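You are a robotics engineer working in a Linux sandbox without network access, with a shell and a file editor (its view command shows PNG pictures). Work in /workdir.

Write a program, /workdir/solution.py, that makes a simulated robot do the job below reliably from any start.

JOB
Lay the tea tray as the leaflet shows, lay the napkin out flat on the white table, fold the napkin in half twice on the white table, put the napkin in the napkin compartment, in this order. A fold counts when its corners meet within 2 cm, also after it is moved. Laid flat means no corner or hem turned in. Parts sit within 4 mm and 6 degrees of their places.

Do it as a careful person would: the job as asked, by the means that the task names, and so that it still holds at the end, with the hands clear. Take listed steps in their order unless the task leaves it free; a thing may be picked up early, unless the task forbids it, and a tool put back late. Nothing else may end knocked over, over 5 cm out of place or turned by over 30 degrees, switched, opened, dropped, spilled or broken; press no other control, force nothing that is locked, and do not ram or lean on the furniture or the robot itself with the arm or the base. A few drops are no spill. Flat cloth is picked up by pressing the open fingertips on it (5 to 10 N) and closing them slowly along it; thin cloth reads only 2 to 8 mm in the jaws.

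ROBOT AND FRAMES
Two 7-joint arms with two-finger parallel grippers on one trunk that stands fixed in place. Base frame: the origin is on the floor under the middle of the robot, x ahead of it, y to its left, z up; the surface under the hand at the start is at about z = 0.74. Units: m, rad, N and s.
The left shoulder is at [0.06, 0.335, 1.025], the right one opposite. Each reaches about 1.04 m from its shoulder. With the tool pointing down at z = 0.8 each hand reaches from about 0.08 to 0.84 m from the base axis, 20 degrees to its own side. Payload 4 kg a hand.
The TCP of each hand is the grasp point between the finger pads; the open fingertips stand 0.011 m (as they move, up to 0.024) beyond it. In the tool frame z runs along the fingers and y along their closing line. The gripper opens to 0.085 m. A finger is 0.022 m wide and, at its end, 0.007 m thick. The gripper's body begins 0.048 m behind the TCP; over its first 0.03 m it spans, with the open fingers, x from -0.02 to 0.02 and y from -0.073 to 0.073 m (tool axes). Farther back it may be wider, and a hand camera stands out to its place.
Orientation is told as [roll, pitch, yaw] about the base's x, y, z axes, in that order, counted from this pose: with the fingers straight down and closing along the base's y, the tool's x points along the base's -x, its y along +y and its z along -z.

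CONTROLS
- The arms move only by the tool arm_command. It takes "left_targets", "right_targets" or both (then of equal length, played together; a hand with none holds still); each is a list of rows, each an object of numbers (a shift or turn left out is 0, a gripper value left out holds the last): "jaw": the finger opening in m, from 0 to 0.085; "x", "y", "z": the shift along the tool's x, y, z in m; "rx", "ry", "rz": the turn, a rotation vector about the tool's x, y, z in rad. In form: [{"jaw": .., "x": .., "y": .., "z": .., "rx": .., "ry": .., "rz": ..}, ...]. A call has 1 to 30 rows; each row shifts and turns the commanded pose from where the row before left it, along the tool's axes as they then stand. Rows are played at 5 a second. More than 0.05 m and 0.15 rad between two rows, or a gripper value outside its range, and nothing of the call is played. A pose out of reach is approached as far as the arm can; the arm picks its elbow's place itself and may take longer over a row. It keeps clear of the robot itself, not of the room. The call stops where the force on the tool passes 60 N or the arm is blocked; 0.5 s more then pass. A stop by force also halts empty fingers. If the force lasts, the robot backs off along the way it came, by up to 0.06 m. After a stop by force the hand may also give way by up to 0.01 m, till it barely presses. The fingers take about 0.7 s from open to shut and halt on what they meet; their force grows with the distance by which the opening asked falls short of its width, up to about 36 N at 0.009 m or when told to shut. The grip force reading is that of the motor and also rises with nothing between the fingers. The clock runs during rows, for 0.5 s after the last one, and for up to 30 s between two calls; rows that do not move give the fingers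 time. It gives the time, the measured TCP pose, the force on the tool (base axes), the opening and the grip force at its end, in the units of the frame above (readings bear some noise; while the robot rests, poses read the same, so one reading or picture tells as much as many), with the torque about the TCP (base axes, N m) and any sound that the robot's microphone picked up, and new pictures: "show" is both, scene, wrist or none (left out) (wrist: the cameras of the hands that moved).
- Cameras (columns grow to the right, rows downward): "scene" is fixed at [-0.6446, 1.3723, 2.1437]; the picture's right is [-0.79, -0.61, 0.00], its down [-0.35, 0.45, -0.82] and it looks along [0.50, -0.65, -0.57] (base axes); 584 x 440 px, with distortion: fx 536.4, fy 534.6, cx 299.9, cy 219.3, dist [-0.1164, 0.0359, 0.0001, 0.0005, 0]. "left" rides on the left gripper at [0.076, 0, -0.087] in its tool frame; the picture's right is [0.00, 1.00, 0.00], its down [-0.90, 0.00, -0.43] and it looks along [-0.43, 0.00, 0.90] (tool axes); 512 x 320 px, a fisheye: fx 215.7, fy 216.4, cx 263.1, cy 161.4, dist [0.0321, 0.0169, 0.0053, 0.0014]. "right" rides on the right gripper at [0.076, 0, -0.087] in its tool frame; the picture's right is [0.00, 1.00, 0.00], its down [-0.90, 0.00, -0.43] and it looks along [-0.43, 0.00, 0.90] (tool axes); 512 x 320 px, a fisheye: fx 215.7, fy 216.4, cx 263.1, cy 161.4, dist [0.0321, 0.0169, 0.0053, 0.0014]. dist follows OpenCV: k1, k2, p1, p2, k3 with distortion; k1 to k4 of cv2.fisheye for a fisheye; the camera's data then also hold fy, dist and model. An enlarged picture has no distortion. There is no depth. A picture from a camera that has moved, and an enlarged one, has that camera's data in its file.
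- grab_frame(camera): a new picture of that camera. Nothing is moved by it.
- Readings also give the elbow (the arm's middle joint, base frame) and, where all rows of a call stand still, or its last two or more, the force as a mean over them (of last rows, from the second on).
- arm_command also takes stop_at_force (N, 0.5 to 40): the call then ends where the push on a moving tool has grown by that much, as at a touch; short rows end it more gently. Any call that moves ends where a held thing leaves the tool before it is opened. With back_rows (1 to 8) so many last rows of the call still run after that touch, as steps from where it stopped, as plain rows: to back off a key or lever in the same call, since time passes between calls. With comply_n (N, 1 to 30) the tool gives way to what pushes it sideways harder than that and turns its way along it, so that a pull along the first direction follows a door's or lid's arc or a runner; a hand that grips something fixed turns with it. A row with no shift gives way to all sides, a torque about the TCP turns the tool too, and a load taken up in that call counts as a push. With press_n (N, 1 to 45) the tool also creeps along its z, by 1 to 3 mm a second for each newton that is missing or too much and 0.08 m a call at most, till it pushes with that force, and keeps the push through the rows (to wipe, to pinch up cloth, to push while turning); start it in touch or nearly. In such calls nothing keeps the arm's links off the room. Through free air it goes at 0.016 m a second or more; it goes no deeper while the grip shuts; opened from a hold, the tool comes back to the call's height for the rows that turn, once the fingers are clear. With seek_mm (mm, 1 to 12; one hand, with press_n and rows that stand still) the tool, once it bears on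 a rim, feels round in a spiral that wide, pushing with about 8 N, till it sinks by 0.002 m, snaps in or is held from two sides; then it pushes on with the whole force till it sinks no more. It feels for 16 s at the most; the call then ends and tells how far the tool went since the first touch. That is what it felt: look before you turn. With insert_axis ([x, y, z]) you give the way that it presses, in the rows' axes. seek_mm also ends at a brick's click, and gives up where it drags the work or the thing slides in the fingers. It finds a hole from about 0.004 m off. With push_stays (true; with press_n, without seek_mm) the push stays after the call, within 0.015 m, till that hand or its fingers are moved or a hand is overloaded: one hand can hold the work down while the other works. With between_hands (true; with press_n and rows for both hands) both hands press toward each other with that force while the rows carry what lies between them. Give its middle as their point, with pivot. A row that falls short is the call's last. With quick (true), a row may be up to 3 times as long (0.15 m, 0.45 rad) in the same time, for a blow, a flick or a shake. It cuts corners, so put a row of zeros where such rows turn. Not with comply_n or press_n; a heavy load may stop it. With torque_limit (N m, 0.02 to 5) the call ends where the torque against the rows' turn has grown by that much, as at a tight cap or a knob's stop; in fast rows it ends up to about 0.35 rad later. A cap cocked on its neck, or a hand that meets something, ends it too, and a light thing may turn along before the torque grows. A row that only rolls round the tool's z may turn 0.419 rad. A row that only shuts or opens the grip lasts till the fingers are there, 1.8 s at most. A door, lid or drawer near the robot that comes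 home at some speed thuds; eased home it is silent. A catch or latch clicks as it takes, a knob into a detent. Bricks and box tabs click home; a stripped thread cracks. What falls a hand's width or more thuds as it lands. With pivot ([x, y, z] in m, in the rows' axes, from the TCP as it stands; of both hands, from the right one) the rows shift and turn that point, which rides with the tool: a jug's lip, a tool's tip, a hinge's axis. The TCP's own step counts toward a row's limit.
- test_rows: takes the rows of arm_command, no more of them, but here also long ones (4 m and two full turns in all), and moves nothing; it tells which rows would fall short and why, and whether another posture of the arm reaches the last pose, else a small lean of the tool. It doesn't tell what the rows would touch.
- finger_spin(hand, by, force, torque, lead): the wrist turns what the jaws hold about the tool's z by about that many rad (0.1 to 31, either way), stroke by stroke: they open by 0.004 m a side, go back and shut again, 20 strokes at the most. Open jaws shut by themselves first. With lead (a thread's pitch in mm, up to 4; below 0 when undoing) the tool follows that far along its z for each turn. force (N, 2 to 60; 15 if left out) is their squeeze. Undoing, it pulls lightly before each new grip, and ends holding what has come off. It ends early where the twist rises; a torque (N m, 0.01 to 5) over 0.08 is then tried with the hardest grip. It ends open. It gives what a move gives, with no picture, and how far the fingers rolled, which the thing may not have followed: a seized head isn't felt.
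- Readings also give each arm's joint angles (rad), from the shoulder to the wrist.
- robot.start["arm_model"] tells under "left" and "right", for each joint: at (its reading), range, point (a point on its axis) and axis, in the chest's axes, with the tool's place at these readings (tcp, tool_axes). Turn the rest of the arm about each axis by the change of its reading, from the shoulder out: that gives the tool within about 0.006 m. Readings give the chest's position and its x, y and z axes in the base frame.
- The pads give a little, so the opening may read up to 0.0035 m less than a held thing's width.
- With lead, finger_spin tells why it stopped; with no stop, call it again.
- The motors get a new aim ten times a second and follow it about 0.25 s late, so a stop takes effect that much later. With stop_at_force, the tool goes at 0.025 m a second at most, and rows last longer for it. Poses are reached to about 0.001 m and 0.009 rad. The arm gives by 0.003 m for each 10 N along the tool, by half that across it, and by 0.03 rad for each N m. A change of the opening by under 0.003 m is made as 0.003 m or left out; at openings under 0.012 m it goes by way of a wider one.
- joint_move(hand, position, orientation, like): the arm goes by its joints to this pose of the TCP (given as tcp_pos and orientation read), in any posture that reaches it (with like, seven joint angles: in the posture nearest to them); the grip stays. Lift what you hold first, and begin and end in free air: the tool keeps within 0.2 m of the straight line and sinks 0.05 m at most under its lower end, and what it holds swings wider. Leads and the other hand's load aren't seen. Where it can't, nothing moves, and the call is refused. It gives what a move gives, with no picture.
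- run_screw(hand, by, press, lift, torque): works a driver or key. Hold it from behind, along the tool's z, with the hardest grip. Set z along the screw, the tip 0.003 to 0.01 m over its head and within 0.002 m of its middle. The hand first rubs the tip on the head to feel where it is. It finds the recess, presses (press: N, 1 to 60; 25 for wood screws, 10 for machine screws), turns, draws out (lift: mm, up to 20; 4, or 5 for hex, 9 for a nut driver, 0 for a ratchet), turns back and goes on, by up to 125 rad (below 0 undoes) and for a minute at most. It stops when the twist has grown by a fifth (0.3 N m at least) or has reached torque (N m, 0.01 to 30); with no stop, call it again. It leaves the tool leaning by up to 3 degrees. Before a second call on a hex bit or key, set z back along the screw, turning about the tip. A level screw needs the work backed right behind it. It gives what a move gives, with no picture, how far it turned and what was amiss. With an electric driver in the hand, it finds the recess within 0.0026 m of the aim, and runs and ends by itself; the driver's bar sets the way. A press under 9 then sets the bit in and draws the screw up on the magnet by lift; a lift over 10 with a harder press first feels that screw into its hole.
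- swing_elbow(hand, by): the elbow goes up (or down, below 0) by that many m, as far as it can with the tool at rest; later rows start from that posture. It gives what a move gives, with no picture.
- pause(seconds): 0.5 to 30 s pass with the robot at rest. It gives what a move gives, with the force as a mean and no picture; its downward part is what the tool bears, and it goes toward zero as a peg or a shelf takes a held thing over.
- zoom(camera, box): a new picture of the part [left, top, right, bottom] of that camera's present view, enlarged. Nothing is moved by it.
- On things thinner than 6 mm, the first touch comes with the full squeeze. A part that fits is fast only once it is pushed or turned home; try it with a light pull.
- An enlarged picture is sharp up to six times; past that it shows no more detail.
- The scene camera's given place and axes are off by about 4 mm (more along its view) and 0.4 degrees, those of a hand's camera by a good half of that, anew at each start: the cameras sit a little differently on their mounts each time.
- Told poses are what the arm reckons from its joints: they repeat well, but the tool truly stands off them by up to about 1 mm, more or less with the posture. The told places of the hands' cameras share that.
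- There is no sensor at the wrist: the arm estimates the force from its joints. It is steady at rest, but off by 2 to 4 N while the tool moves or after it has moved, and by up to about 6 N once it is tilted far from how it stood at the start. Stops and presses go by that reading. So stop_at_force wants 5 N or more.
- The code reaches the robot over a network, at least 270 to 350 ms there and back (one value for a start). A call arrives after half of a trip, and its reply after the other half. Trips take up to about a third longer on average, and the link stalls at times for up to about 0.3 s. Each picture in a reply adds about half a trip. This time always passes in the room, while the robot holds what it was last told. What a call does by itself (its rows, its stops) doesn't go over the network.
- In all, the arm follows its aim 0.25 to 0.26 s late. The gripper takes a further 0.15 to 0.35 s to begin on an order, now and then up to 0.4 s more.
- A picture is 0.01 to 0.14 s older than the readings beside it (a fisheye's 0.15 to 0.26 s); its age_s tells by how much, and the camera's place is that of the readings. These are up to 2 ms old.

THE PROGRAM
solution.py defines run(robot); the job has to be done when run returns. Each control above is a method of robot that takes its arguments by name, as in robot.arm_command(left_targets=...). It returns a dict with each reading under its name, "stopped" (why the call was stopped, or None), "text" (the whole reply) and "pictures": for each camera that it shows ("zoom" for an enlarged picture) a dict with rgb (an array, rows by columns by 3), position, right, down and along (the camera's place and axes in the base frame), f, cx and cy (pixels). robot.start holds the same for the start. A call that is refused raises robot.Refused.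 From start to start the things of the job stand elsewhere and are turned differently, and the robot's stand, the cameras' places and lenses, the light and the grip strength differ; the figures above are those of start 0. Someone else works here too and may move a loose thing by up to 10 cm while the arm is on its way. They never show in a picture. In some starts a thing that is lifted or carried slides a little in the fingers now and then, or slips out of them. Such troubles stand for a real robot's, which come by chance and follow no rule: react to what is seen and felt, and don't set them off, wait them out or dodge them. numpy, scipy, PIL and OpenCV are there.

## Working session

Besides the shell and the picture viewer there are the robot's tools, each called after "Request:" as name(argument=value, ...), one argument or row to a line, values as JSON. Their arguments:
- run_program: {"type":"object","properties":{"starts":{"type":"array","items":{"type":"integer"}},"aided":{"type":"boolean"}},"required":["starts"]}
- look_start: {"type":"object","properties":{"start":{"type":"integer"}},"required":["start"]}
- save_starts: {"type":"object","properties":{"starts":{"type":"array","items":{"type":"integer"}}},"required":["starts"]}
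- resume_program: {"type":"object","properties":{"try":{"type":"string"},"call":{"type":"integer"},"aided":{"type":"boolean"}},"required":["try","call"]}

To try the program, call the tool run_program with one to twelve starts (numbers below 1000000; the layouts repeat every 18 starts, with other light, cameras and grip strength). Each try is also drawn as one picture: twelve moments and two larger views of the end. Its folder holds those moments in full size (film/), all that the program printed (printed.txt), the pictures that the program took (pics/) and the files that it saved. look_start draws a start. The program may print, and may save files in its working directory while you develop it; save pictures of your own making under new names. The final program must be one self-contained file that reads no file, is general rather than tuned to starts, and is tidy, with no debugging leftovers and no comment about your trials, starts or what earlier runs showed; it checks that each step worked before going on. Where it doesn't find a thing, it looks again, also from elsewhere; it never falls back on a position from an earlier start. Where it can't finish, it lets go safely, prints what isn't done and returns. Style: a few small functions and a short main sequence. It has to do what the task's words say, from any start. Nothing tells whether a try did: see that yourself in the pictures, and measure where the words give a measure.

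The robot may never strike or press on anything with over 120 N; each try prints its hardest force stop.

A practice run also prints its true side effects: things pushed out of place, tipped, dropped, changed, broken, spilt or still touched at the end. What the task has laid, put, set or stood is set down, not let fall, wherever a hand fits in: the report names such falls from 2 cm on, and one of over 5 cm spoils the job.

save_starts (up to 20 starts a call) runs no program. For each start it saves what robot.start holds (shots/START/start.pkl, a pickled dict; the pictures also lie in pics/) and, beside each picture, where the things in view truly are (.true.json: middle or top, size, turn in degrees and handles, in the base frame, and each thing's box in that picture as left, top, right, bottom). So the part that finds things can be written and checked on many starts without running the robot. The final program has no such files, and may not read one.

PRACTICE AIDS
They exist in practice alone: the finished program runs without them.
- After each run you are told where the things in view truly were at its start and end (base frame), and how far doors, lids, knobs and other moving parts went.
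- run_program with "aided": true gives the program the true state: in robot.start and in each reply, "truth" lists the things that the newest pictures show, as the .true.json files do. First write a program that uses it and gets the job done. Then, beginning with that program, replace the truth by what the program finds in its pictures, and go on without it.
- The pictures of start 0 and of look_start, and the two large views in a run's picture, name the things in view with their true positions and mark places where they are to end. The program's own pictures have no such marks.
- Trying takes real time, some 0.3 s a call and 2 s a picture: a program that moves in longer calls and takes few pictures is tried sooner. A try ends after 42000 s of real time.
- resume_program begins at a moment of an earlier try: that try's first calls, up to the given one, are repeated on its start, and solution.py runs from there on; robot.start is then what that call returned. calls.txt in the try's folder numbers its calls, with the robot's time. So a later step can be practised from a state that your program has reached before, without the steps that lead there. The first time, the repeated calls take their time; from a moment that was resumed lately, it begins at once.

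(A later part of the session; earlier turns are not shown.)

```bash
cd /workdir && cat src/cloth.py
```

```text
# ---------------------------------------------------------------- seeing the napkin

NAPKIN = 0.274                # the length of a hem
STRIPE = 0.0048               # the width of the check's white stripes

Tip = namedtuple("Tip", "xy inward angle")
Hem = namedtuple("Hem", "left right inward")


class Cloth(Shape):
    """The napkin's outline in a map of the table."""

    def __init__(self, plan):
        r, g, b = plan.colours().transpose(2, 0, 1)
        super().__init__(plan, (b < 0.83 * r) & (g - b > 0.58 * (r - b)) & (g - b < 0.9 * (r - b)) & (r > 0.25), "napkin")
        self.plan, self.whiteness = plan, b / (r + 1e-6)
        self.share = self.area / NAPKIN ** 2

    def tip_at(self, xy, radius=0.03):
        near = self.inside[norm(self.inside - xy) < radius]
        return Tip(xy, unit(near.mean(0) - xy), 2 * len(near) * self.cell / radius ** 2)

    def tips(self):
        """The outline's outer bends, the sharpest first."""
        hull = cv2.convexHull(self.outline.astype(np.float32))[:, 0].astype(float)
        tips = []
        for tip in sorted(map(self.tip_at, hull), key=lambda t: t.angle):
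            if all(norm(tip.xy - t.xy) > (0.04 if t.angle < 1.8 else 0.02) for t in tips):
                tips.append(tip)
        return tips

    def tip_far_from(self, xy):
        return self.tip_at(self.outline[np.argmax(norm(self.outline - xy))])

    def hems(self):
        """Pairs of tips that may have a hem between them, each with how unlike a whole hem they look."""
        hems = []
        for a, b in permutations([t for t in self.tips() if 0.6 < t.angle < 2.6], 2):
            along, length = unit(a.xy - b.xy), norm(a.xy - b.xy)
            inward = np.array([along[1], -along[0]])
            inward *= np.sign((self.centre - a.xy) @ inward)
            beyond = -((self.outline - a.xy) @ inward).min()
            if 0.2 < length < 0.31 and beyond < 0.025 and -0.5 < heading(along) < 2.4 and b.xy[1] < max(0.3, a.xy[1] - 0.1):
                hems.append((abs(a.angle - 1.57) + abs(b.angle - 1.57) + abs(length - NAPKIN) / 0.04 + beyond / 0.03, Hem(a.xy, b.xy, inward)))
        return hems

    def is_square(self, short):
        """Whether the whole napkin shows, with no corner shorter than that."""
        return all(np.less(self.misfit(NAPKIN, NAPKIN), [short, max(0.009, 0.7 * short), 0.012]))

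    def corner_gap(self, xy, inward):
        """Where the hems meet near a point, and how far short of that the cloth ends."""
        sides = np.array([toward(heading(inward) + turn) for turn in (np.pi / 4, -np.pi / 4)])
        near = (self.outline[norm(self.outline - xy) < 0.06] - xy) @ sides.T
        hems = [near[(near[:, 1 - k] > 0.025) & (abs(near[:, k]) < 0.018), k] for k in (0, 1)]
        if min(map(len, hems)) < 5:
            raise Setback("a corner of the napkin is not where it was")
        meet = np.array([np.median(hem) for hem in hems])
        return xy + meet @ sides, (near - meet).sum(1).min() / np.sqrt(2)

    def whiteness_at(self, points):
        cells = np.round((points - self.plan.xy[0, 0]) / self.plan.res).astype(int).clip(0, len(self.whiteness) - 1)
        return self.whiteness[cells[..., 0], cells[..., 1]]

    def middle_row(self, way, insets):
        """Two points on the thread that halves the napkin, just inside its edges and the one along way first.
        That thread runs beside the middle stripe, on the side of the hem that has a stripe of its own."""
        ends = self.middle_line(way)
        along = unit(ends[0] - ends[1])
        across = np.array([-along[1], along[0]])
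        rim = self.outline[abs((self.outline - self.centre) @ along) < 0.05]
        side = max((1, -1), key=lambda s: np.median(self.whiteness_at(rim[s * (rim - self.centre) @ across > 0] - 0.003 * s * across)))
        offsets, points = np.linspace(-0.016, 0.016, 65), []
        for xy in (ends[0] - insets[0] * along, ends[1] + insets[1] * along):
            patch = xy + offsets[:, None, None] * across + 1.25 * offsets[16:-16, None] * along
            profile = np.convolve(np.median(self.whiteness_at(patch), 1), np.hanning(15), "same")
            points.append(xy + (offsets[np.argmax(profile)] + side * STRIPE / 2) * across)
        return points

    def overhang(self, way):
        """For layers that run along way from a crease: how far the longest reaches past half a hem."""
        corners = self.corners()
        a, b = corners[np.argsort(corners @ way)[:2]]
        out = unit([(a - b)[1], (b - a)[0]])
        return abs((self.outline - a) @ out).max() - NAPKIN / 2

    def corner_near(self, xy, out):
        """The corner that points along out: between the outline's tip and where the two hems would meet."""
        sides = np.array([toward(heading(out) + turn) for turn in (np.pi / 4, -np.pi / 4)])
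        near = self.outline[norm(self.outline - xy) < 0.045]
        if not len(near):
            raise Setback("a corner of the napkin is not where it was")
        tip = near[np.argmax(near @ out)]
        return (tip + (near[norm(near - tip) < 0.025] @ sides.T).max(0) @ sides) / 2


def table_edge(plan):
    """The x at which the white table begins in a map."""
    rise = np.median(np.gradient(cv2.GaussianBlur(plan.rgb.min(2), (0, 0), 1.5), axis=0), axis=1)
    return plan.xy[np.argmax(rise), 0, 0]


# ---------------------------------------------------------------- handling the napkin

ONE_LAYER, TWO_LAYERS = 0.0011, 0.0026   # the least that the jaws read on them
STILL = {"z": 1e-4}
SPREAD_TRIES = 22

# A place to touch: the heading of the closing line, the turn or the slide that is to follow, and how far the closing line may be off.
Spot = namedtuple("Spot", "xy closing turn slide leeway", defaults=(0.0, np.zeros(2), 0.3))


def tip_spot(tip, inward, deeper):
    """Where to pinch a tip so that both fingers press on it; it is to be turned until it points inward."""
    inset = np.clip(0.026 / np.tan(min(tip.angle, 2.5) / 2), 0.026, 0.04) + deeper
    return Spot(tip.xy + inset * tip.inward, heading(tip.inward) + np.pi / 2, wrap(heading(inward) - heading(tip.inward)))


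def slope(length, last=0.012):
    """The way (how far before its end, how high) on which hanging cloth is drawn onto the table."""
    return [(length + 0.08, length + 0.017), (length + 0.012, length - 0.008), (0.052, last + 0.02), (0, last)]


def comb(run, last=0.012):
    """The same from beyond the table's edge, which combs out what is turned under at the trailing hem."""
    return [(run - 0.08, 0.29), (run + 0.045, 0.29), (run + 0.045, 0.17), (run - 0.05, 0.11), (run - 0.15, 0.045), (0, last)]


class Hands:
    """The ways in which the two hands work on cloth."""

    def __init__(self, rig, tray):
        self.rig, self.tray = rig, tray
        self.tea_things = np.array([(*(tray + p.place), 0, 0, p.radius + 0.003, FLOOR_Z + p.seat + p.height) for p in PARTS])

    def parked(self, hand):
        return Pose(np.array([0.42, 0.58 if hand == "left" else self.tray[1] - 0.08, 1.0]), SIDE[hand] * np.pi, jaw=0.085)

    def clear(self):
        """Take the empty hands up and aside."""
        rig = self.rig
        rig.attempt({h: [raised(rig.pose(h), max(0, TABLE_Z + 0.17 - rig.pose(h).p[2])), self.parked(h)] for h in HANDS})
        rig.settle(0.9)

    def room(self, pose):
        """How far a hand keeps from the leaflet behind and from the things on the tray."""
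        balls, radii = hand_balls(pose), HAND_BALLS[:, 3]
        leaflet = 0.82 * (self.tray[0] + 0.18 - balls[:, 0]) + 0.57 * (balls[:, 2] - TABLE_Z)
        return min((leaflet - radii).min(), clearance(np.c_[balls, radii], self.tea_things))

    def grips(self, hand, spot, z, yaw=None):
        """The best poses in which a hand can touch a spot, each with a cost."""
        turns = [(wrap(spot.closing + np.pi / 2, 0, np.pi) + off * spot.leeway + k * np.pi, abs(off) * (spot.leeway > 0))
                 for off in np.linspace(-1, 1, 5 if spot.leeway else 1) for k in range(-2, 3)]
        grips = []
        for turn, off in turns if yaw is None else [(yaw, 0)]:
            for pitch in np.radians(np.arange(-40, 41, 4)):
                pose = fingertips_on(spot.xy, z, turn, pitch)
                twist = abs(turn - mid_yaw(hand, pose)), abs(turn + spot.turn - mid_yaw(hand, pose))
                if (twist[0] < 2.8 or yaw is not None) and all(NEAR < norm(arm_span(hand, p)) < REACH and self.room(p) > 0.005 for p in (pose, shifted(pose, spot.slide))):
                    grips.append((0.5 * abs(pitch) + pitch ** 2 + off + 0.03 * twist[0] + 3 * max(0, twist[1] - 2.5), pose))
        if not grips:
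            raise OutOfReach(f"the napkin is out of the {hand} hand's reach")
        return sorted(grips, key=lambda g: g[0])[:50]

    def choose_grips(self, spots, z, holder=None, yaws=None):
        options = {h: self.grips(h, s, z, yaws and yaws[h]) for h, s in spots.items()}
        if holder:
            options[holder] = [(0, self.rig.pose(holder))]
        if len(options) == 1:
            return {h: grips[0][1] for h, grips in options.items()}
        pairs = [(a[0] + b[0] + 40 * max(0, 0.02 - hand_gap(a[1], b[1])), a[1], b[1]) for a in options["left"] for b in options["right"]]
        best = dict(zip(HANDS, min(pairs, key=lambda p: p[0])[1:]))
        return {h: best[h] for h in spots}

    def touch(self, spots, z, jaw=0.0):
        """Bring the fingertips to just over the spots."""
        grips = {h: raised(g, -1.5 * jaw ** 2)._replace(jaw=jaw) for h, g in self.choose_grips(spots, z).items()}
        self.rig.move({h: [raised(g, 0.08), raised(g, 0.015), g] for h, g in grips.items()})
        return grips

    def lift_off(self, hands, height=0.08):
        self.rig.attempt({h: [raised(self.rig.pose(h), height)] for h in hands})

    def pinch(self, spots, jaw=0.036, press=7, holder=None, z=TABLE_Z + 0.001):
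        """Press the open fingertips on the spots and shut them slowly; tells the poses in which the hands are to carry."""
        rig = self.rig
        grips = self.choose_grips(spots, z, holder)
        places = {**{h: rig.pose(h) for h in HANDS if h == holder}, **grips}
        span = places["left"].p - places["right"].p if len(places) == 2 else np.zeros(3)
        rows, ways = {}, {}
        for hand, grip in grips.items():
            R = axes(grip)
            touch = grip._replace(p=grip.p + R[:, 2] * 1.3 * jaw ** 2, jaw=jaw)
            aside = SIDE[hand] * unit(span)[:2]
            ways[hand] = [shifted(touch, 0.05 * aside, 0.13), raised(touch, 0.05), raised(touch, 0.012), raised(touch, 0.001)]
            give = -R[:2, 1] @ aside * jaw / 16
            rows[hand] = [STILL] * 6 + [{**STILL, "jaw": float(j), "y": float(give)} for j in np.linspace(jaw, 0, 9)[1:]] + [STILL] * 2
        try:
            rig.move(ways)
        except Setback as setback:
            raise OutOfReach(setback) from None
        if rig.play(rows, press_n=press):
            rig.play({h: [{**STILL, "jaw": float(j)} for j in np.linspace(rig.width(h), 0, 5)[1:]] + [STILL] * 2 for h in grips}, press_n=6)
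        self.lift_off(grips, 0.03)
        return {h: Pose(rig.pose(h).p, wrap(spots[h].closing + np.pi / 2, grips[h].yaw, np.pi) + spots[h].turn) for h in grips}

    def press_open(self, hands, way, jaw, slide):
        """Press the shut fingertips down and iron the cloth by opening them, while the hands slide along way."""
        rows = {}
        for hand in hands:
            along = float(axes(self.rig.pose(hand))[:2, 1] @ way)
            first = min(slide, jaw / 2)
            rows[hand] = ([STILL] * 5 + [{**STILL, "jaw": float(j), "y": along * first / 8} for j in np.linspace(0, jaw, 9)[1:]]
                          + [{**STILL, "y": along * (slide - first) / 4}] * 4)
        self.rig.play(rows, press_n=7.5)
        self.lift_off(hands)

    def check_hold(self, hands, least=ONE_LAYER):
        for hand in hands:
            if not least <= self.rig.width(hand) < 0.02:
                raise Setback(f"the {hand} hand has no proper hold of the napkin")

    def span(self):
        return norm(fingertips(self.rig.pose("left")) - fingertips(self.rig.pose("right")))

    def side_by_side(self, carry, x, y_right):
        """End poses for both hands in a line along y, as far apart as they are now."""
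        ys = {"right": y_right, "left": y_right + self.span() - 0.002}
        return {h: pose._replace(p=np.array([x, ys[h], 0])) for h, pose in carry.items()}

    def stretch(self, span):
        """Part the hands up to this span, or till the cloth is taut; tells by how much."""
        rig, before = self.rig, self.span()
        away = unit(rig.pose("left").p - rig.pose("right").p)[:2]
        if span > before + 0.005 and rig.attempt({"left": [shifted(rig.pose("left"), away * (span - before))]}, step=0.01, stop_at_force=5):
            rig.go("left", shifted(rig.pose("left"), -0.012 * away))
        self.check_hold(HANDS)
        return self.span() - before

    def hang(self, tops, lift):
        """Lift the cloth and take the hands to these poses; two keep their distance as they swing round."""
        starts = {h: raised(self.rig.pose(h), lift) for h in tops}
        ways = {h: [starts[h]] for h in tops}
        for s in (0.25, 0.5, 0.75) if len(tops) == 2 else ():
            poses = {h: blend(starts[h], tops[h], s) for h in HANDS}
            chord = (fingertips(poses["left"]) - fingertips(poses["right"]))[:2]
            for h in HANDS:
                ways[h].append(shifted(poses[h], SIDE[h] * unit(chord) * (self.span() - 0.002 - norm(chord)) / 2))
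        self.rig.move({h: ways[h] + [tops[h]] for h in tops})
        self.check_hold(tops)

    def drape(self, ends, way, descent, span=None):
        """Hang the cloth from the hands and draw it onto the table, so that it trails taut behind their end poses."""
        paths = {h: [end._replace(p=at(end.p[:2] - back * way, TABLE_Z + TIPS + up)) for back, up in descent] for h, end in ends.items()}
        self.hang({h: path[0] for h, path in paths.items()}, descent[0][1] * (0.36 if len(ends) == 2 else 0.95))
        if span:
            gain = self.stretch(span)
            paths["left"] = [shifted(pose, gain * Y) for pose in paths["left"]]
        self.rig.move({h: path[1:] for h, path in paths.items()}, step=0.03)

    def let_go(self, hands, way=(0, 0)):
        """Open the fingers and draw them off the cloth."""
        ways = {}
        for hand in hands:
            pose = opened(self.rig.pose(hand), 0.03)
            clear = pose._replace(p=pose.p - 0.035 * axes(pose)[:, 2] + at(0.008 * np.array(way), 0))
            ways[hand] = [pose, shifted(pose, 0.002 * np.array(way)), clear, raised(clear, 0.05)]
        self.rig.move(ways)


class Napkin(Hands):
    """Spreads, folds and stows the napkin, on the free table between the tray and the table's left end."""

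    def __init__(self, rig, tray):
        super().__init__(rig, tray)
        self.clear()
        self.edge = self.find_edge(tray + [-0.2, 0.5], 0.13)
        self.front, self.back = self.edge + 0.04, min(tray[0] + 0.15, 0.7)
        self.right = tray[1] + 0.18
        self.middle = np.array([self.back - NAPKIN / 2, self.right + NAPKIN / 2])
        self.compartment = tray - 0.06 * X
        self.last_hem = np.zeros(2)

    # ---- looking

    def find_edge(self, xy, half):
        self.rig.go("left", viewpoint("left", np.maximum(xy + 0.1 * X, [0.42, 0]), 0.4, np.pi))
        return table_edge(Plan(self.rig.look("left", at(xy, TABLE_Z), 1.45 * half), xy, half, TABLE_Z))

    def glance(self, hand, xy, half, z=TABLE_Z + 0.002):
        return Cloth(Plan(self.rig.look(hand, at(xy, z), half), xy, half * 1.1, z))

    def see(self, hand, xy, half, z=TABLE_Z + 0.002):
        self.rig.go(hand, viewpoint(hand, xy, min(0.46, 0.1 + 1.4 * half), SIDE[hand] * np.pi))
        return self.glance(hand, xy, half, z)

    def find(self):
        """Find the whole napkin, with both hands empty."""
        self.clear()
        for xy in self.middle + np.array([[0, 0.05], [0, 0.3], [-0.05, -0.2]]):
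            try:
                cloth = self.see("left", xy, 0.3)
                return cloth if abs(cloth.outline - xy).max() < 0.29 else self.see("left", cloth.centre, 0.3)
            except Setback as setback:
                print("Looking for the napkin:", setback)
        raise Setback("the napkin was not found")

    def recover(self):
        """Lay down whatever the hands still hold, well inside the table."""
        rig = self.rig
        holding = [h for h in HANDS if ONE_LAYER <= rig.width(h) < 0.02]
        for hand in HANDS:
            if hand not in holding:
                rig.attempt({hand: [raised(rig.pose(hand), 0.002)._replace(jaw=max(0.04, rig.width(hand)))]})
                rig.attempt({hand: [raised(rig.pose(hand), max(0, TABLE_Z + 0.17 - rig.pose(hand).p[2])), self.parked(hand)]})
        if holding:
            poses = {h: rig.pose(h) for h in holding}
            centre = np.mean([p.p for p in poses.values()], 0)
            if centre[2] > TABLE_Z + 0.08 or centre[1] < self.right - 0.02:
                shift = self.middle - centre[:2]
                rig.attempt({h: [raised(p, 0.03), shifted(p, shift, 0.03), shifted(p, shift + 0.05 * X, TABLE_Z + 0.045 - p.p[2])] for h, p in poses.items()})
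            rig.attempt({h: [rig.pose(h)._replace(jaw=0.04), raised(rig.pose(h), 0.1)] for h in holding})

    # ---- spreading

    def take_tip(self, hand, look, inward, holder=None, depths=(0.0, 0.012, 0.024), most=0.02):
        """Pinch the tip that look finds; after a miss, or a hold thicker than most, again and farther in."""
        for deeper in depths:
            carry = self.pinch({hand: tip_spot(look(), inward, deeper)}, holder=holder)
            if ONE_LAYER <= self.rig.width(hand) < most:
                return carry
            self.rig.go(hand, raised(self.rig.pose(hand), -0.02))
            self.let_go([hand])
        raise Setback(f"the {hand} hand could not take a corner")

    def untangle(self):
        """The tip that trails behind a hand is a corner, and behind a corner trails the opposite one. Laid down by
        these two the napkin is a triangle, whose apex shares a hem with either."""
        rig = self.rig
        end = np.array([np.clip(0.46, self.front + 0.09, self.back - 0.12), self.right + 0.4])

        def handiest():
            return min(self.find().tips(), key=lambda t: t.angle + 20 * max(0, self.right - t.xy[1], self.front - t.xy[0], t.xy[0] - self.back))

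        def trailing():
            return self.see("right", end - 0.26 * Y, 0.19).tip_far_from(end)

        def apex():
            return self.see("left", base + 0.1 * X, 0.2).tip_far_from(base - X)

        for last in (False, False, True):
            self.drape({"left": self.take_tip("left", handiest, -Y)["left"]._replace(p=at(end, 0))}, Y, slope(0.35))
            if last or norm(trailing().xy - end) > 0.315:
                break
            self.let_go(["left"], Y)
        carry = {"left": rig.pose("left")._replace(tilt=np.zeros(2)), **self.take_tip("right", trailing, Y, "left")}
        ends = self.side_by_side(carry, max(self.front + 0.02, 0.35), self.right + 0.02)
        self.drape(ends, -X, slope(0.175), 0.325)
        self.let_go(["left"], -X)
        base = (ends["left"].p + ends["right"].p)[:2] / 2
        carry = {"right": carry["right"]._replace(yaw=carry["right"].yaw + np.pi / 4)}
        carry.update(self.take_tip("left", apex, -X - Y, "right", (0.012, 0.034, 0.05), TWO_LAYERS))
        self.drape(self.side_by_side(carry, self.back, self.right + 0.027), X, comb(self.back - self.edge), 0.22)
        self.let_go(HANDS, X)
        self.last_hem = -X

    def lay_by(self, hem):
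        """Pinch both ends of a hem, lay the napkin out behind it the same side up, and iron the pinches open."""
        along = unit(hem.left - hem.right)
        across = np.array([along[1], -along[0]])
        way, span = -np.sign(hem.inward @ across) * X, NAPKIN - 0.03
        x = self.back - 0.04 if way[0] > 0 else self.edge + 0.075
        carry = self.pinch({h: Spot(xy - 0.015 * SIDE[h] * along + 0.027 * hem.inward, heading(across), -heading(across)) for h, xy in zip(HANDS, hem)})
        self.last_hem = -way
        self.check_hold(HANDS)
        spots = {h: Spot(end.p[:2], 0.0, slide=0.025 * way) for h, end in self.side_by_side(carry, x, self.right + 0.015).items()}
        ends = self.choose_grips(spots, TABLE_Z + 0.001, yaws={h: carry[h].yaw for h in HANDS})
        self.drape(ends, way, comb(x - self.edge, 0.022) if way[0] > 0 else slope(0.23, 0.022), span)
        poses = {h: self.rig.pose(h) for h in HANDS}
        self.rig.move({h: [shifted(p, -0.004 * way, -0.009), shifted(p, -0.016 * way, ends[h].p[2] - p.p[2])] for h, p in poses.items()}, step=0.008)
        self.press_open(HANDS, way, 0.036, 0.038)

    def lay_by_best_hem(self, cloth):
        """Lay the napkin out anew by the best hem in reach; tells whether there was one. The far hem and the right one let it be combed."""
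        def cost(flaw, hem):
            along = unit(hem.left - hem.right)
            uncombed = hem.inward @ [along[1], -along[0]] > 0
            return flaw + (hem.inward @ self.last_hem > 0.7) + (cloth.share > 0.85) * uncombed * (0.7 + 0.2 * hem.inward[0])

        for _, hem in sorted(cloth.hems(), key=lambda h: cost(*h)):
            try:
                self.lay_by(hem)
                return True
            except OutOfReach:
                self.recover()
        return False

    def unbend(self, hinge, inward):
        """Take a corner that stands up by its faces, carry it inward and press its crease the other way."""
        rig, hand = self.rig, "left" if inward[1] < 0 else "right"
        grip = raised(self.touch({hand: Spot(hinge, heading(inward), slide=0.075 * inward, leeway=0)}, TABLE_Z + VAR["z"], 0.032)[hand], 0.0015)
        rig.go(hand, *[grip._replace(jaw=jaw) for jaw in (0.022, 0.014, 0.006, 0, 0, 0)])
        if rig.width(hand) >= ONE_LAYER:
            way = [shifted(grip, on * inward, up)._replace(jaw=None) for on, up in ((0.008, 0.018), (0.03, 0.028), (0.055, 0.018), (0.075, 0.003))]
            rig.go(hand, *way, step=0.015)
            rig.play({hand: [STILL] * 6}, press_n=VAR["press"])
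            self.lift_off([hand], 0.02)
            rig.go(hand, *way[2::-1], step=0.015)
        rig.go(hand, rig.pose(hand)._replace(jaw=0.03), raised(rig.pose(hand), 0.002), raised(rig.pose(hand), 0.08))

    def mend_corners(self, cloth):
        """Look at each corner from right above and straighten those that stand up; tells whether any did."""
        corners, mended = cloth.corners(), False
        for xy in sorted(corners, key=lambda c: heading(c - cloth.centre)):
            inward = unit(corners.mean(0) - xy)
            xy, gap = self.see("left", xy, 0.075).corner_gap(xy, inward)
            if gap > 0.0055:
                self.clear()
                self.unbend(xy + max(gap, 0.0095) * inward, inward)
                self.clear()
                mended = True
        return mended

    def spread(self):
        """Work on the napkin till it is seen to lie flat."""
        relaid = mendings = 0
        for _ in range(SPREAD_TRIES):
            try:
                cloth = self.find()
                if mendings < 2 and cloth.is_square(0.025):
                    mendings += 1
                    if self.mend_corners(cloth):
                        continue
                if cloth.is_square(0.007):
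                    return cloth
                relaid, mendings = relaid + 1 + (cloth.share < 0.7), 0
                if relaid > 7 or cloth.share < 0.42 or not self.lay_by_best_hem(cloth):
                    relaid = 0
                    self.untangle()
            except Setback as setback:
                print("Spreading the napkin:", setback)
                self.recover()
        raise Setback("the napkin would not lie flat")
```

```bash
cd /workdir && cat src/fold.py && echo ------- && cat src_ctx8/fold_L3.py && echo ------ && cat src/hooks.py src/m5.py src/g5.py
```

```text
# ---------------------------------------------------------------- folding and stowing the napkin

# The doubled napkin lies a little askew, so that its near right corners hang over the table's edge and can be taken by their faces.
SKEW, OVERHANG = 0.2, 0.022
ALONG, ACROSS = toward(np.pi / 2 - SKEW), toward(-SKEW)

# The first fold's way down: how far before the end, how high, how far the fingers lean back.
DESCENT = ((0.175, 0.14, 0), (0.175, 0.075, 0.2), (0.1, 0.04, 0.45), (0.03, 0.02, 0.65), (0.012, 0.013, 0.65), (0, 0.008, 0.65))
# The second fold's way over: the part of the way, the height, the part of the right hand's half turn, the left hand's lean.
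FLIP = ((0.03, 0.02, 0, 0.6), (0.12, 0.045, 0.1, 0.3), (0.32, 0.07, 0.35, -0.1), (0.52, 0.08, 0.6, -0.4),
        (0.77, 0.06, 0.85, -0.55), (0.93, 0.028, 1, -0.55), (1, 0.011, 1, -0.55))


def face_grip(hand, xy, up, way, lean):
    """The pose that has the shut fingertips over a point, closing along way and leaning that way."""
    return leaned(Pose(at(xy, TABLE_Z + up + TIPS), wrap(heading(way) + np.pi / 2, SIDE[hand] * np.pi, np.pi)), lean * way)


def crease_grip(xy, up, turn, lean=0.65):
    """The right hand's pose on the first crease, leaning outward as far as it reaches and, past that, along the crease."""
    for tilt in [-a * ACROSS for a in np.arange(lean, 0.25, -0.03)] + [-min(lean, 0.25) * ACROSS + b * ALONG for b in np.arange(0, 1, 0.03)]:
        pose = leaned(Pose(at(xy, TABLE_Z + up + TIPS), -SKEW - np.pi * (0.5 + turn)), tilt)
        if norm(arm_span("right", pose)) < REACH:
            break
    return pose


class Folder(Napkin):
    """Folds the flat napkin and puts it in its compartment."""

    def take_measure(self, cloth):
        """Find out how the left camera sits, and with it just where the table ends."""
        self.rig.calibrate("left", at(cloth.centre, TABLE_Z + 0.002), 0.2, Cloth)
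        self.edge = self.find_edge(np.array([self.edge, self.right + 0.34]), 0.05)

    def fold_once(self, cloth, corner):
        """Pinch up both ends of the middle thread, comb the hanging halves over the table's edge and lay them down.
        The right hand keeps its hold."""
        rig = self.rig
        ends = cloth.middle_row(Y, (0.016, 0.016))
        closing = heading(ends[0] - ends[1]) - np.pi / 2
        carry = self.pinch({h: Spot(xy, closing, -closing - SKEW, leeway=0) for h, xy in zip(HANDS, ends)}, jaw=0.042)
        self.check_hold(HANDS)
        right = corner + 0.122 * ACROSS + 0.016 * ALONG
        left = right + (self.span() - 0.002) * ALONG
        paths = {"left": [leaned(carry["left"]._replace(p=at(left - back * ACROSS, TABLE_Z + TIPS + up)), -lean * ACROSS) for back, up, lean in DESCENT],
                 "right": [crease_grip(right - back * ACROSS, up, 0, lean) for back, up, lean in DESCENT]}
        self.hang({h: path[0] for h, path in paths.items()}, 0.05)
        rig.move({h: path[1:] for h, path in paths.items()}, step=0.03)
        self.check_hold(HANDS)
        wide = opened(rig.pose("left"), 0.03)
        rig.go("left", wide, shifted(wide, 0.012 * ACROSS, 0.012), shifted(wide, 0.01 * ACROSS, 0.07))
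        return self.see("left", corner + NAPKIN * (ALONG / 2 + ACROSS / 4), 0.18)

    def take_by_faces(self, corner, lean=0.7):
        """Bring a finger of the left hand up under the corners that hang over the table's edge, and shut the other on them."""
        rig = self.rig

        def grip(depth, jaw=0.06):
            return opened(face_grip("left", np.array([self.edge - 0.015, (corner + depth * ALONG)[1]]), 0.002, ALONG, lean), jaw)

        over = shifted(grip(-0.007), -0.025 * X, 0.07)
        rig.go("left", leaned(shifted(over, 0.08 * ALONG, 0.1), -lean * ALONG), over)
        corner = self.glance("left", corner, 0.06).corner_near(corner, unit(-ALONG - ACROSS))
        under = raised(grip(0.027), -0.05)
        rig.go("left", shifted(under, -0.025 * X), step=0.03)
        rig.go("left", under, *[grip(0.019, jaw) for jaw in (0.06, 0.048, 0.036, 0.024, 0.016, 0.008, 0, 0, 0)], step=0.012)
        self.check_hold(["left"])
        return corner

    def fold_twice(self, strip, corner):
        """Carry the right end of the doubled napkin over onto its left end."""
        rig = self.rig
        target = strip.outline[np.argmax(strip.outline @ (ALONG - ACROSS))]
        corner = self.take_by_faces(corner)
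        starts = {h: fingertips(rig.pose(h))[:2] for h in HANDS}

        def carry(steps):
            ends = {h: target + ((starts[h] - corner) @ ACROSS + aside) * ACROSS - depth * ALONG
                    for h, aside, depth in (("left", 0.003, 0.019), ("right", 0.009, 0.012))}
            xy = {h: [starts[h] + s * (ends[h] - starts[h]) for s, *_ in steps] for h in HANDS}
            rig.move({"left": [face_grip("left", c, up, ALONG, lean) for c, (_, up, _, lean) in zip(xy["left"], steps)],
                      "right": [crease_grip(c - 0.008 * np.sin(np.pi * s) * ACROSS, up + 0.004, turn) for c, (s, up, turn, _) in zip(xy["right"], steps)]}, step=0.018)
            self.check_hold(HANDS)

        carry(FLIP[:4])
        target = self.glance("left", target, 0.06).corner_near(target, unit(ALONG - ACROSS))
        carry(FLIP[4:])
        self.let_go(["right"])
        self.let_go(["left"])
        self.clear()
        return self.see("left", target + NAPKIN / 4 * (ACROSS - ALONG), 0.13, TABLE_Z + 0.005)

    def fold(self, cloth):
        corner = np.array([self.edge - OVERHANG, max(0.02, self.right - 0.01, 0.31 - 0.8 * self.edge)])
        return self.fold_twice(self.fold_once(cloth, corner), corner)

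    def iron(self, square, z):
        """Smooth the layers along the near edge, from the last crease toward the corners."""
        corners = square.corners()
        crease, free = corners[np.argmax(corners @ [-1, -1])], corners[np.argmax(corners @ [-1, 1])]
        way = unit(free - crease)
        self.touch({"right": Spot(crease + 0.04 * way + 0.015 * X, heading(way), slide=0.04 * way, leeway=0)}, z + 0.006)
        self.press_open(["right"], way, 0.08, 0.04)

    def scoop(self, square, lean=0.8):
        """Slide a finger of the right hand under the last crease and shut the other on it, while the left hand pins the corners."""
        rig = self.rig
        crease, hem = square.middle_line(-Y)
        inward = unit(hem - crease)
        if VAR["pin"]:
            self.touch({"left": Spot(hem - 0.028 * inward - 0.03 * ACROSS, heading(inward), leeway=0)}, TABLE_Z + 0.008)
            rig.play({"left": [STILL] * 5}, press_n=8, push_stays=True)
        before, under = (face_grip("right", crease + depth * inward, 0.0055, inward, lean) for depth in (-0.015, 0.012))
        before = opened(before, 0.03)
        rig.go("right", leaned(shifted(before, 0.01 * inward, 0.1), -0.4 * inward), raised(before, 0.04), raised(before, 0.01), before)
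        rig.go("right", *[opened(under, jaw) for jaw in (0.03, 0.024, 0.018, 0.012, 0.006, 0, 0)], step=0.007)
        self.lift_off(["left"])
        self.check_hold(["right"])
        return crease

    def stow(self, square):
        """Lead the napkin over the tray's rim by its last crease."""
        rig = self.rig
        crease, end = self.scoop(square), self.compartment - 0.075 * Y
        rig.go("right", face_grip("right", crease - 0.01 * Y, 0.022, Y, 0.7), step=0.015)
        for back, up, lean in ((0.23, VAR["high"], 0.55), (0.13, VAR["high"], 0.5), (0.05, VAR["high"], 0.5), (0, 0.011, 0.55)):
            rig.go("right", face_grip("right", end + back * Y, up, Y, lean), step=0.015)
            self.check_hold(["right"])
        self.let_go(["right"], -Y)
        square = self.see("right", self.compartment, 0.13, FLOOR_Z + 0.005)
        self.iron(square, FLOOR_Z)
        return self.see("right", self.compartment, 0.13, FLOOR_Z + 0.005)
-------


# ---------------------------------------------------------------- folding and stowing the napkin

# The doubled napkin lies a little askew, so that its near right corners hang over the table's edge and can be taken by their faces.
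SKEW, OVERHANG = 0.2, 0.022
ALONG, ACROSS = toward(np.pi / 2 - SKEW), toward(-SKEW)

# The first fold's way down: how far before the end, how high, how far the fingers lean back.
DESCENT = ((0.175, 0.14, 0), (0.175, 0.075, 0.2), (0.1, 0.04, 0.45), (0.03, 0.02, 0.65), (0.012, 0.013, 0.65), (0, 0.008, 0.65))
# The second fold's way over: the part of the way, the height, the part of the right hand's half turn, the left hand's lean.
FLIP = ((0.03, 0.02, 0, 0.6), (0.12, 0.045, 0.1, 0.3), (0.32, 0.07, 0.35, -0.1), (0.52, 0.08, 0.6, -0.4),
        (0.77, 0.06, 0.85, -0.55), (0.93, 0.028, 1, -0.55), (1, 0.011, 1, -0.55))


def face_grip(hand, xy, up, way, lean):
    """The pose that has the shut fingertips over a point, closing along way and leaning that way."""
    return leaned(Pose(at(xy, TABLE_Z + up + TIPS), wrap(heading(way) + np.pi / 2, SIDE[hand] * np.pi, np.pi)), lean * way)


def crease_grip(xy, up, turn, lean=0.65):
    """The right hand's pose on the first crease, leaning outward as far as it reaches and, past that, along the crease."""
    for tilt in [-a * ACROSS for a in np.arange(lean, 0.25, -0.03)] + [-min(lean, 0.25) * ACROSS + b * ALONG for b in np.arange(0, 1, 0.03)]:
        pose = leaned(Pose(at(xy, TABLE_Z + up + TIPS), -SKEW - np.pi * (0.5 + turn)), tilt)
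        if norm(arm_span("right", pose)) < REACH:
            break
    return pose


class Folder(Napkin):
    """Folds the flat napkin and puts it in its compartment."""

    def take_measure(self, cloth):
        """Find out how the left camera sits, and with it just where the table ends."""
        self.rig.calibrate("left", at(cloth.centre, TABLE_Z + 0.002), 0.2, Cloth)
        self.edge = self.find_edge(np.array([self.edge, self.right + 0.34]), 0.05)

    def fold_once(self, cloth, corner):
        """Pinch up both ends of the middle thread, comb the hanging halves over the table's edge and lay them down.
        The right hand keeps its hold."""
        rig = self.rig
        ends = cloth.middle_row(Y, (0.016, 0.016))
        closing = heading(ends[0] - ends[1]) - np.pi / 2
        carry = self.pinch({h: Spot(xy, closing, -closing - SKEW, leeway=0) for h, xy in zip(HANDS, ends)}, jaw=0.042)
        self.check_hold(HANDS)
        right = corner + 0.122 * ACROSS + 0.016 * ALONG
        left = right + (self.span() - 0.002) * ALONG
        paths = {"left": [leaned(carry["left"]._replace(p=at(left - back * ACROSS, TABLE_Z + TIPS + up)), -lean * ACROSS) for back, up, lean in DESCENT],
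                 "right": [crease_grip(right - back * ACROSS, up, 0, lean) for back, up, lean in DESCENT]}
        self.hang({h: path[0] for h, path in paths.items()}, 0.05)
        rig.move({h: path[1:] for h, path in paths.items()}, step=0.03)
        self.check_hold(HANDS)
        wide = opened(rig.pose("left"), 0.03)
        rig.go("left", wide, shifted(wide, 0.012 * ACROSS, 0.012), shifted(wide, 0.01 * ACROSS, 0.07))
        return self.see("left", corner + NAPKIN * (ALONG / 2 + ACROSS / 4), 0.18)

    def take_by_faces(self, corner, way, out, lean=0.7):
        """Bring a finger of the left hand up under a corner that hangs over the table's edge, and shut the other on it."""
        rig = self.rig

        def grip(depth):
            return face_grip("left", np.array([self.edge - 0.015, (corner + depth * way)[1]]), 0.002, way, lean)

        over = shifted(opened(grip(0.013), 0.06), -0.025 * X - 0.02 * way, 0.07)
        rig.go("left", leaned(shifted(over, 0.08 * way, 0.1), -lean * way), over)
        corner = self.glance("left", corner, 0.06).corner_near(corner, out)
        under = raised(opened(grip(0.013), 0.06), -0.028)
        rig.go("left", shifted(under, -0.025 * X), step=0.03)
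        rig.go("left", under, raised(under, 0.012), *[opened(grip(0.019), jaw) for jaw in (0.06, 0.048, 0.036, 0.024, 0.016, 0.008, 0, 0, 0)], step=0.012)
        self.check_hold(["left"])
        return corner

    def fold_twice(self, strip, corner):
        """Carry the right end of the doubled napkin over onto its left end."""
        rig = self.rig
        target = strip.outline[np.argmax(strip.outline @ (ALONG - ACROSS))]
        corner = self.take_by_faces(corner, ALONG, unit(-ALONG - ACROSS))
        starts = {h: fingertips(rig.pose(h))[:2] for h in HANDS}

        def carry(steps):
            ends = {h: target + ((starts[h] - corner) @ ACROSS + aside) * ACROSS - depth * ALONG
                    for h, aside, depth in (("left", 0.003, 0.019), ("right", 0.009, 0.012))}
            xy = {h: [starts[h] + s * (ends[h] - starts[h]) for s, *_ in steps] for h in HANDS}
            rig.move({"left": [face_grip("left", c, up, ALONG, lean) for c, (_, up, _, lean) in zip(xy["left"], steps)],
                      "right": [crease_grip(c - 0.008 * np.sin(np.pi * s) * ACROSS, up + 0.004, turn) for c, (s, up, turn, _) in zip(xy["right"], steps)]}, step=0.018)
            self.check_hold(HANDS)

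        carry(FLIP[:4])
        target = self.glance("left", target, 0.06).corner_near(target, unit(ALONG - ACROSS))
        carry(FLIP[4:])
        self.let_go(["right"])
        self.let_go(["left"])
        self.clear()
        return self.see("left", target + NAPKIN / 4 * (ACROSS - ALONG), 0.13, TABLE_Z + 0.005)

    def fold(self, cloth):
        corner = np.array([self.edge - OVERHANG, max(0.02, self.right - 0.01, 0.31 - 0.8 * self.edge)])
        return self.fold_twice(self.fold_once(cloth, corner), corner)

    def slide_to_edge(self, square):
        """Press the folded napkin with the open fingers and slide it till its hems hang over the table's edge."""
        left, right = square.middle_line(Y)
        along = unit(left - right)
        corner = square.corner_near(square.outline[np.argmax(square.outline @ (Y - X))], unit(along + [-along[1], along[0]]))
        start = corner - 0.058 * along + 0.042 * np.array([along[1], -along[0]])
        end = np.array([self.edge - OVERHANG + 0.042, start[1]])
        turn = wrap(np.pi / 2 - heading(along))
        self.touch({"left": Spot(start, heading(along), turn, end - start, 0)}, TABLE_Z + 0.009, 0.075)
        pose = self.rig.pose("left")
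        slide = self.rig.rows({"left": [shifted(pose, end - start)._replace(yaw=pose.yaw + turn)]}, 0.006)
        self.rig.play({"left": [STILL] * 6 + slide["left"] + [STILL]}, press_n=7)
        self.lift_off(["left"])
        return self.see("left", end + 0.026 * X - 0.01 * Y, 0.13, TABLE_Z + 0.005)

    def scoop(self, square, lean=0.8):
        """Slide a finger of the right hand under the last crease and shut the other on it."""
        crease, hem = square.middle_line(-Y)
        inward = unit(hem - crease)
        before, under = (face_grip("right", crease + depth * inward, 0.0055, inward, lean) for depth in (-0.022, 0.012))
        before = opened(before, 0.03)
        self.rig.go("right", leaned(shifted(before, 0.03 * inward, 0.1), -0.4 * inward), raised(before, 0.04), raised(before, 0.01), before)
        self.rig.go("right", *[opened(under, jaw) for jaw in (0.03, 0.024, 0.018, 0.012, 0.006, 0, 0)], step=0.007)
        self.check_hold(["right"])

    def stow(self, square):
        """The right hand leads the napkin over the tray's rim by its last crease, while the left one keeps its four corners together."""
        rig = self.rig
        square = self.slide_to_edge(square)
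        self.take_by_faces(square.outline[np.argmax(square.outline @ (Y - X))], -Y, unit(Y - X))
        self.scoop(square)
        starts = {h: fingertips(rig.pose(h))[:2] for h in HANDS}
        shift = self.compartment - square.centre
        for back, up, lean in ((-shift[1] - 0.005, 0.02, 0.7), (0.24, 0.03, 0.5), (0.12, 0.03, 0.4), (0.02, 0.028, 0.4), (0, 0.012, 0.4)):
            offset = shift + back * Y - shift[0] * X * (up == 0.02)
            rig.move({h: [face_grip(h, starts[h] + offset, up, -SIDE[h] * Y, 0.7 if h == "left" else lean)] for h in HANDS}, step=0.018)
            self.check_hold(HANDS)
        self.let_go(["right"], -Y)
        self.let_go(["left"])
        self.clear()
        return self.see("right", self.compartment, 0.13, FLOOR_Z + 0.005)
------


# ---- development hooks
import time, os, builtins
T0=time.time(); N=[0]; RIG=[None]
def log(*a):
    with open('log.txt','a') as f: builtins.print(*a,file=f)
def print(*a): log('PRINT',*a)
def tr(rig,name):
    t=[t for t in (getattr(rig,'reply',{}).get('truth') or rig.robot.start.get('truth') or []) if t['name']==name]
    return t[0] if t else None
def variant(n):
    for k in range(1000):
        try: os.mkdir(f'/workdir/tmp/var/{k}'); return k%n
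        except FileExistsError: pass
def rep(rig,tag,hands=HANDS):
    r=rig.last
    log(tag,'t',r.get('time'),'real %.0f'%(time.time()-T0),*[f"| {h[0]} jaw {1000*r[h+'_gripper_width']:.1f} p {np.round(r[h+'_tcp_pos'],3).tolist()} yaw {np.degrees(rig.pose(h).yaw):.0f} tilt {np.degrees(norm(rig.pose(h).tilt)):.0f} F {np.round(r[h+'_contact_force']).astype(int).tolist()}" for h in hands])
def hook(cls,name,before=None,after=None):
    f=getattr(cls,name)
    def g(self,*a,**k):
        if before: before(self,*a,**k)
        r=f(self,*a,**k)
        if after: after(self,r,*a,**k)
        return r
    setattr(cls,name,g)
hook(Rig,'__init__',after=lambda s,r,*a: RIG.__setitem__(0,s))
WALL=[]
def _played(s,r,*a,**k):
    if not WALL: t=tr(s,'white table'); WALL.append(t['top'][1]-0.69 if t else -9)
    if s.last['right_elbow'][1]-WALL[0]<0.13: log('  ELBOW gap %.3f'%(s.last['right_elbow'][1]-WALL[0]),'t',s.last['time'])
    if r: log('  STOPPED',r[:110])
    for l in s.last['text'].split('\n'):
        if 'out of reach' in l: log('  REACH t',s.last['time'],l[:5],l[l.find('row'):][:160],s.last[l[:5].strip()+'_joint angles'] if l[:5].strip() in HANDS else '')
hook(Rig,'play',after=_played)
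def corner_note(n):
    c=np.array(n['own_corners']); d=norm(c[:,None]-c[None])
    if d.max()<0.08:
        c=c[ORDER or np.argsort(-c[:,2])]; e=np.round(1000*(c-c.mean(0))).astype(int)
        return 'SPREAD %.0f x %s y %s z %s'%(1000*d.max(),e[:,0].tolist(),e[:,1].tolist(),np.round(1000*(c[:,2]-TABLE_Z)).astype(int).tolist())
    if n['lies_open']>0.4 and np.sort(d,1)[:,1].max()<0.05:
        pr=[(ORDER[1],ORDER[0]),(ORDER[2],ORDER[3])] if ORDER else [(i,j) for i in range(4) for j in range(i) if d[i,j]<0.05]
        return 'PAIRS %s'%[np.round(1000*(c[i]-c[j])).astype(int).tolist() for i,j in pr]
    return 'open %.2f hems %s z %s'%(n['lies_open'],np.round(1000*norm(c-np.roll(c,1,0))).astype(int).tolist(),np.round(1000*(c[:,2]-TABLE_Z)).astype(int).tolist())
def _cloth(s,r,plan):
    if plan.xy.shape[0]<180: return
    im=np.ascontiguousarray(np.clip(plan.colours()[...,::-1]*170,0,255).astype(np.uint8))
    ij=lambda q:tuple(int(round(v)) for v in ((np.array(q[:2])-plan.xy[0,0])/plan.res)[::-1])
    for q in s.outline[::4]: cv2.circle(im,ij(q),0,(0,0,255))
    n=tr(RIG[0],'napkin')
    if n:
        for k,q in enumerate(n['own_corners']): cv2.circle(im,ij(q),4,(255,0,0),1); cv2.putText(im,str(k),tuple(np.add(ij(q),(5,0)).tolist()),0,0.5,(255,0,0))
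    lo=np.maximum(np.array(ij(s.outline.min(0)))-30,0); hi=np.array(ij(s.outline.max(0)))+30
    cv2.imwrite(f'v{N[0]:02d}.png',im[lo[1]:hi[1],lo[0]:hi[0]])
    try:
        log('VIEW',N[0],'t',RIG[0].last.get('time'),'area %.2f'%s.share,'sides',np.round(1000*norm(s.corners()-np.roll(s.corners(),1,0))).astype(int).tolist(),'misfit',np.round(1000*np.array(s.misfit(NAPKIN,NAPKIN))).astype(int).tolist()[:2],
        'over %.0f %.0f'%(1000*s.overhang(-X),1000*s.overhang(Y)) if s.share<0.6 else '',corner_note(n) if n else '','top %.0f'%(1000*(n['top_z']-TABLE_Z)) if n else '')
    except Exception as e: log('VIEW',N[0],e)
    N[0]+=1
class _Spy:
    def __init__(s,robot): s.r=robot
    def __getattr__(s,k): return getattr(s.r,k)
    def zoom(s,**k):
        RIG[0].reply=s.r.zoom(**k); return RIG[0].reply
    def swing_elbow(s,**k):
        e=RIG[0].last['right_elbow']; r=s.r.swing_elbow(**k); log('  swing',np.round(e,2).tolist(),'->',np.round(r['right_elbow'],2).tolist()); return r
    def joint_move(s,**k):
        log('  settle',k['hand'],RIG[0].last[k['hand']+'_joint angles']); return s.r.joint_move(**k)
hook(Rig,'__init__',after=lambda s,r,robot: setattr(s,'robot',_Spy(robot)))
if 'Cloth' in globals():
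    hook(Cloth,'__init__',after=_cloth)
    hook(Hands,'stretch',after=lambda s,r,span: log('  stretch to %.3f got %.3f'%(span,s.span())))
    for _n in ('untangle','lay_by','unbend','fold_once','fold_twice','stow'): hook(Folder,_n,before=lambda s,*a,_n=_n,**k: log('DO',_n,'real %.0f'%(time.time()-T0),*([np.round(a[0].inward,1).tolist()] if _n=='lay_by' else [])))
    hook(Hands,'pinch',after=lambda s,r,spots,**k: rep(s.rig,'  pinched',list(spots)))
VAR={}; ORDER=[]; SN=[0]
def snap(rig,tag,cam='right'):
    rig.reply=rig.robot.grab_frame(camera=cam); n=tr(rig,'napkin')
    cv2.imwrite(f's{SN[0]:02d}_{tag}.png',rig.reply['pictures'][cam]['rgb'][...,::-1]); SN[0]+=1
    if n: log('   snap',tag,'jaw %.1f'%(1000*rig.width(cam)),corner_note(n))
def _order(s,*a):
    c=np.array(tr(s.rig,'napkin')['own_corners']); r=np.argsort(c[:,1]); R,L=sorted(r[:2],key=lambda i:c[i,0]),sorted(r[2:],key=lambda i:c[i,0])
    ORDER[:]=[int(i) for i in (R[1],R[0],L[0],L[1])]; log('ORDER ABCD',ORDER,'z',np.round(1000*(c[ORDER,2]-TABLE_Z)).astype(int).tolist())
if 'Folder' in globals():
    hook(Folder,'fold_once',before=_order)
    hook(Folder,'spread',before=lambda s: ORDER.clear())
    hook(Folder,'find_edge',after=lambda s,r,*a: log('edge err %.1f'%(1000*(r-tr(s.rig,'white table')['top'][0]+0.35))))
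    hook(Folder,'take_by_faces',after=lambda s,*a: snap(s.rig,'faces','left'))
    hook(Folder,'scoop',after=lambda s,*a: snap(s.rig,'scoop'))
    def _gap(s,r,xy,inward):
        c=np.array(tr(RIG[0],'napkin')['own_corners']); k=np.argmin(norm(c[:,:2]-xy))
        GAPS.append('c%d gap %.1f z %.0f in %.0f'%(k,1000*r[1],1000*(c[k,2]-TABLE_Z),1000*(c[k,:2]-r[0])@inward))
        if r[1]>0.0055: cv2.imwrite(f'c{N[0]:02d}_{k}.png',s.plan.rgb[...,::-1])
    GAPS=[]
    hook(Cloth,'corner_gap',after=_gap)
    hook(Folder,'mend_corners',before=lambda *a: GAPS.clear(),after=lambda *a: log('  gaps',' | '.join(GAPS)))
def run(robot):
    rig = Rig(robot)
    tray=np.array(tr(rig,'white table')['top'][:2])-[0.14,0.2]
    v=variant(2); VAR.update(pin=1,high=0.04,z=0.003,press=(6,10)[v]); log(VAR)
    rig.settle()
    nap=Folder(rig,tray)
    try:
        cloth=nap.spread()
        log('FLAT')
        nap.take_measure(cloth)
        nap.stow(nap.fold(nap.find()))
        log('DONE')
    except Setback as e:
        log('SETBACK',e)
    rep(rig,'end')
def run(robot):
    rig=Rig(robot); rig.mount['left']=np.array([0.3,0.6,-1.9,-2.1,0.2,0])*1e-3
    nap=Folder(rig,np.array([0.605,-0.13]))
    VAR.update(pin=1,high=0.04,z=0.003,press=6)
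    try:
        nap.edge = nap.find_edge(np.array([nap.edge, nap.right + 0.34]), 0.05)
        for k in range(2):
            if not nap.mend_corners(nap.find()): break
        nap.stow(nap.fold(nap.find()))
        log('DONE')
    except Setback as e:
        log('SETBACK',e)
```

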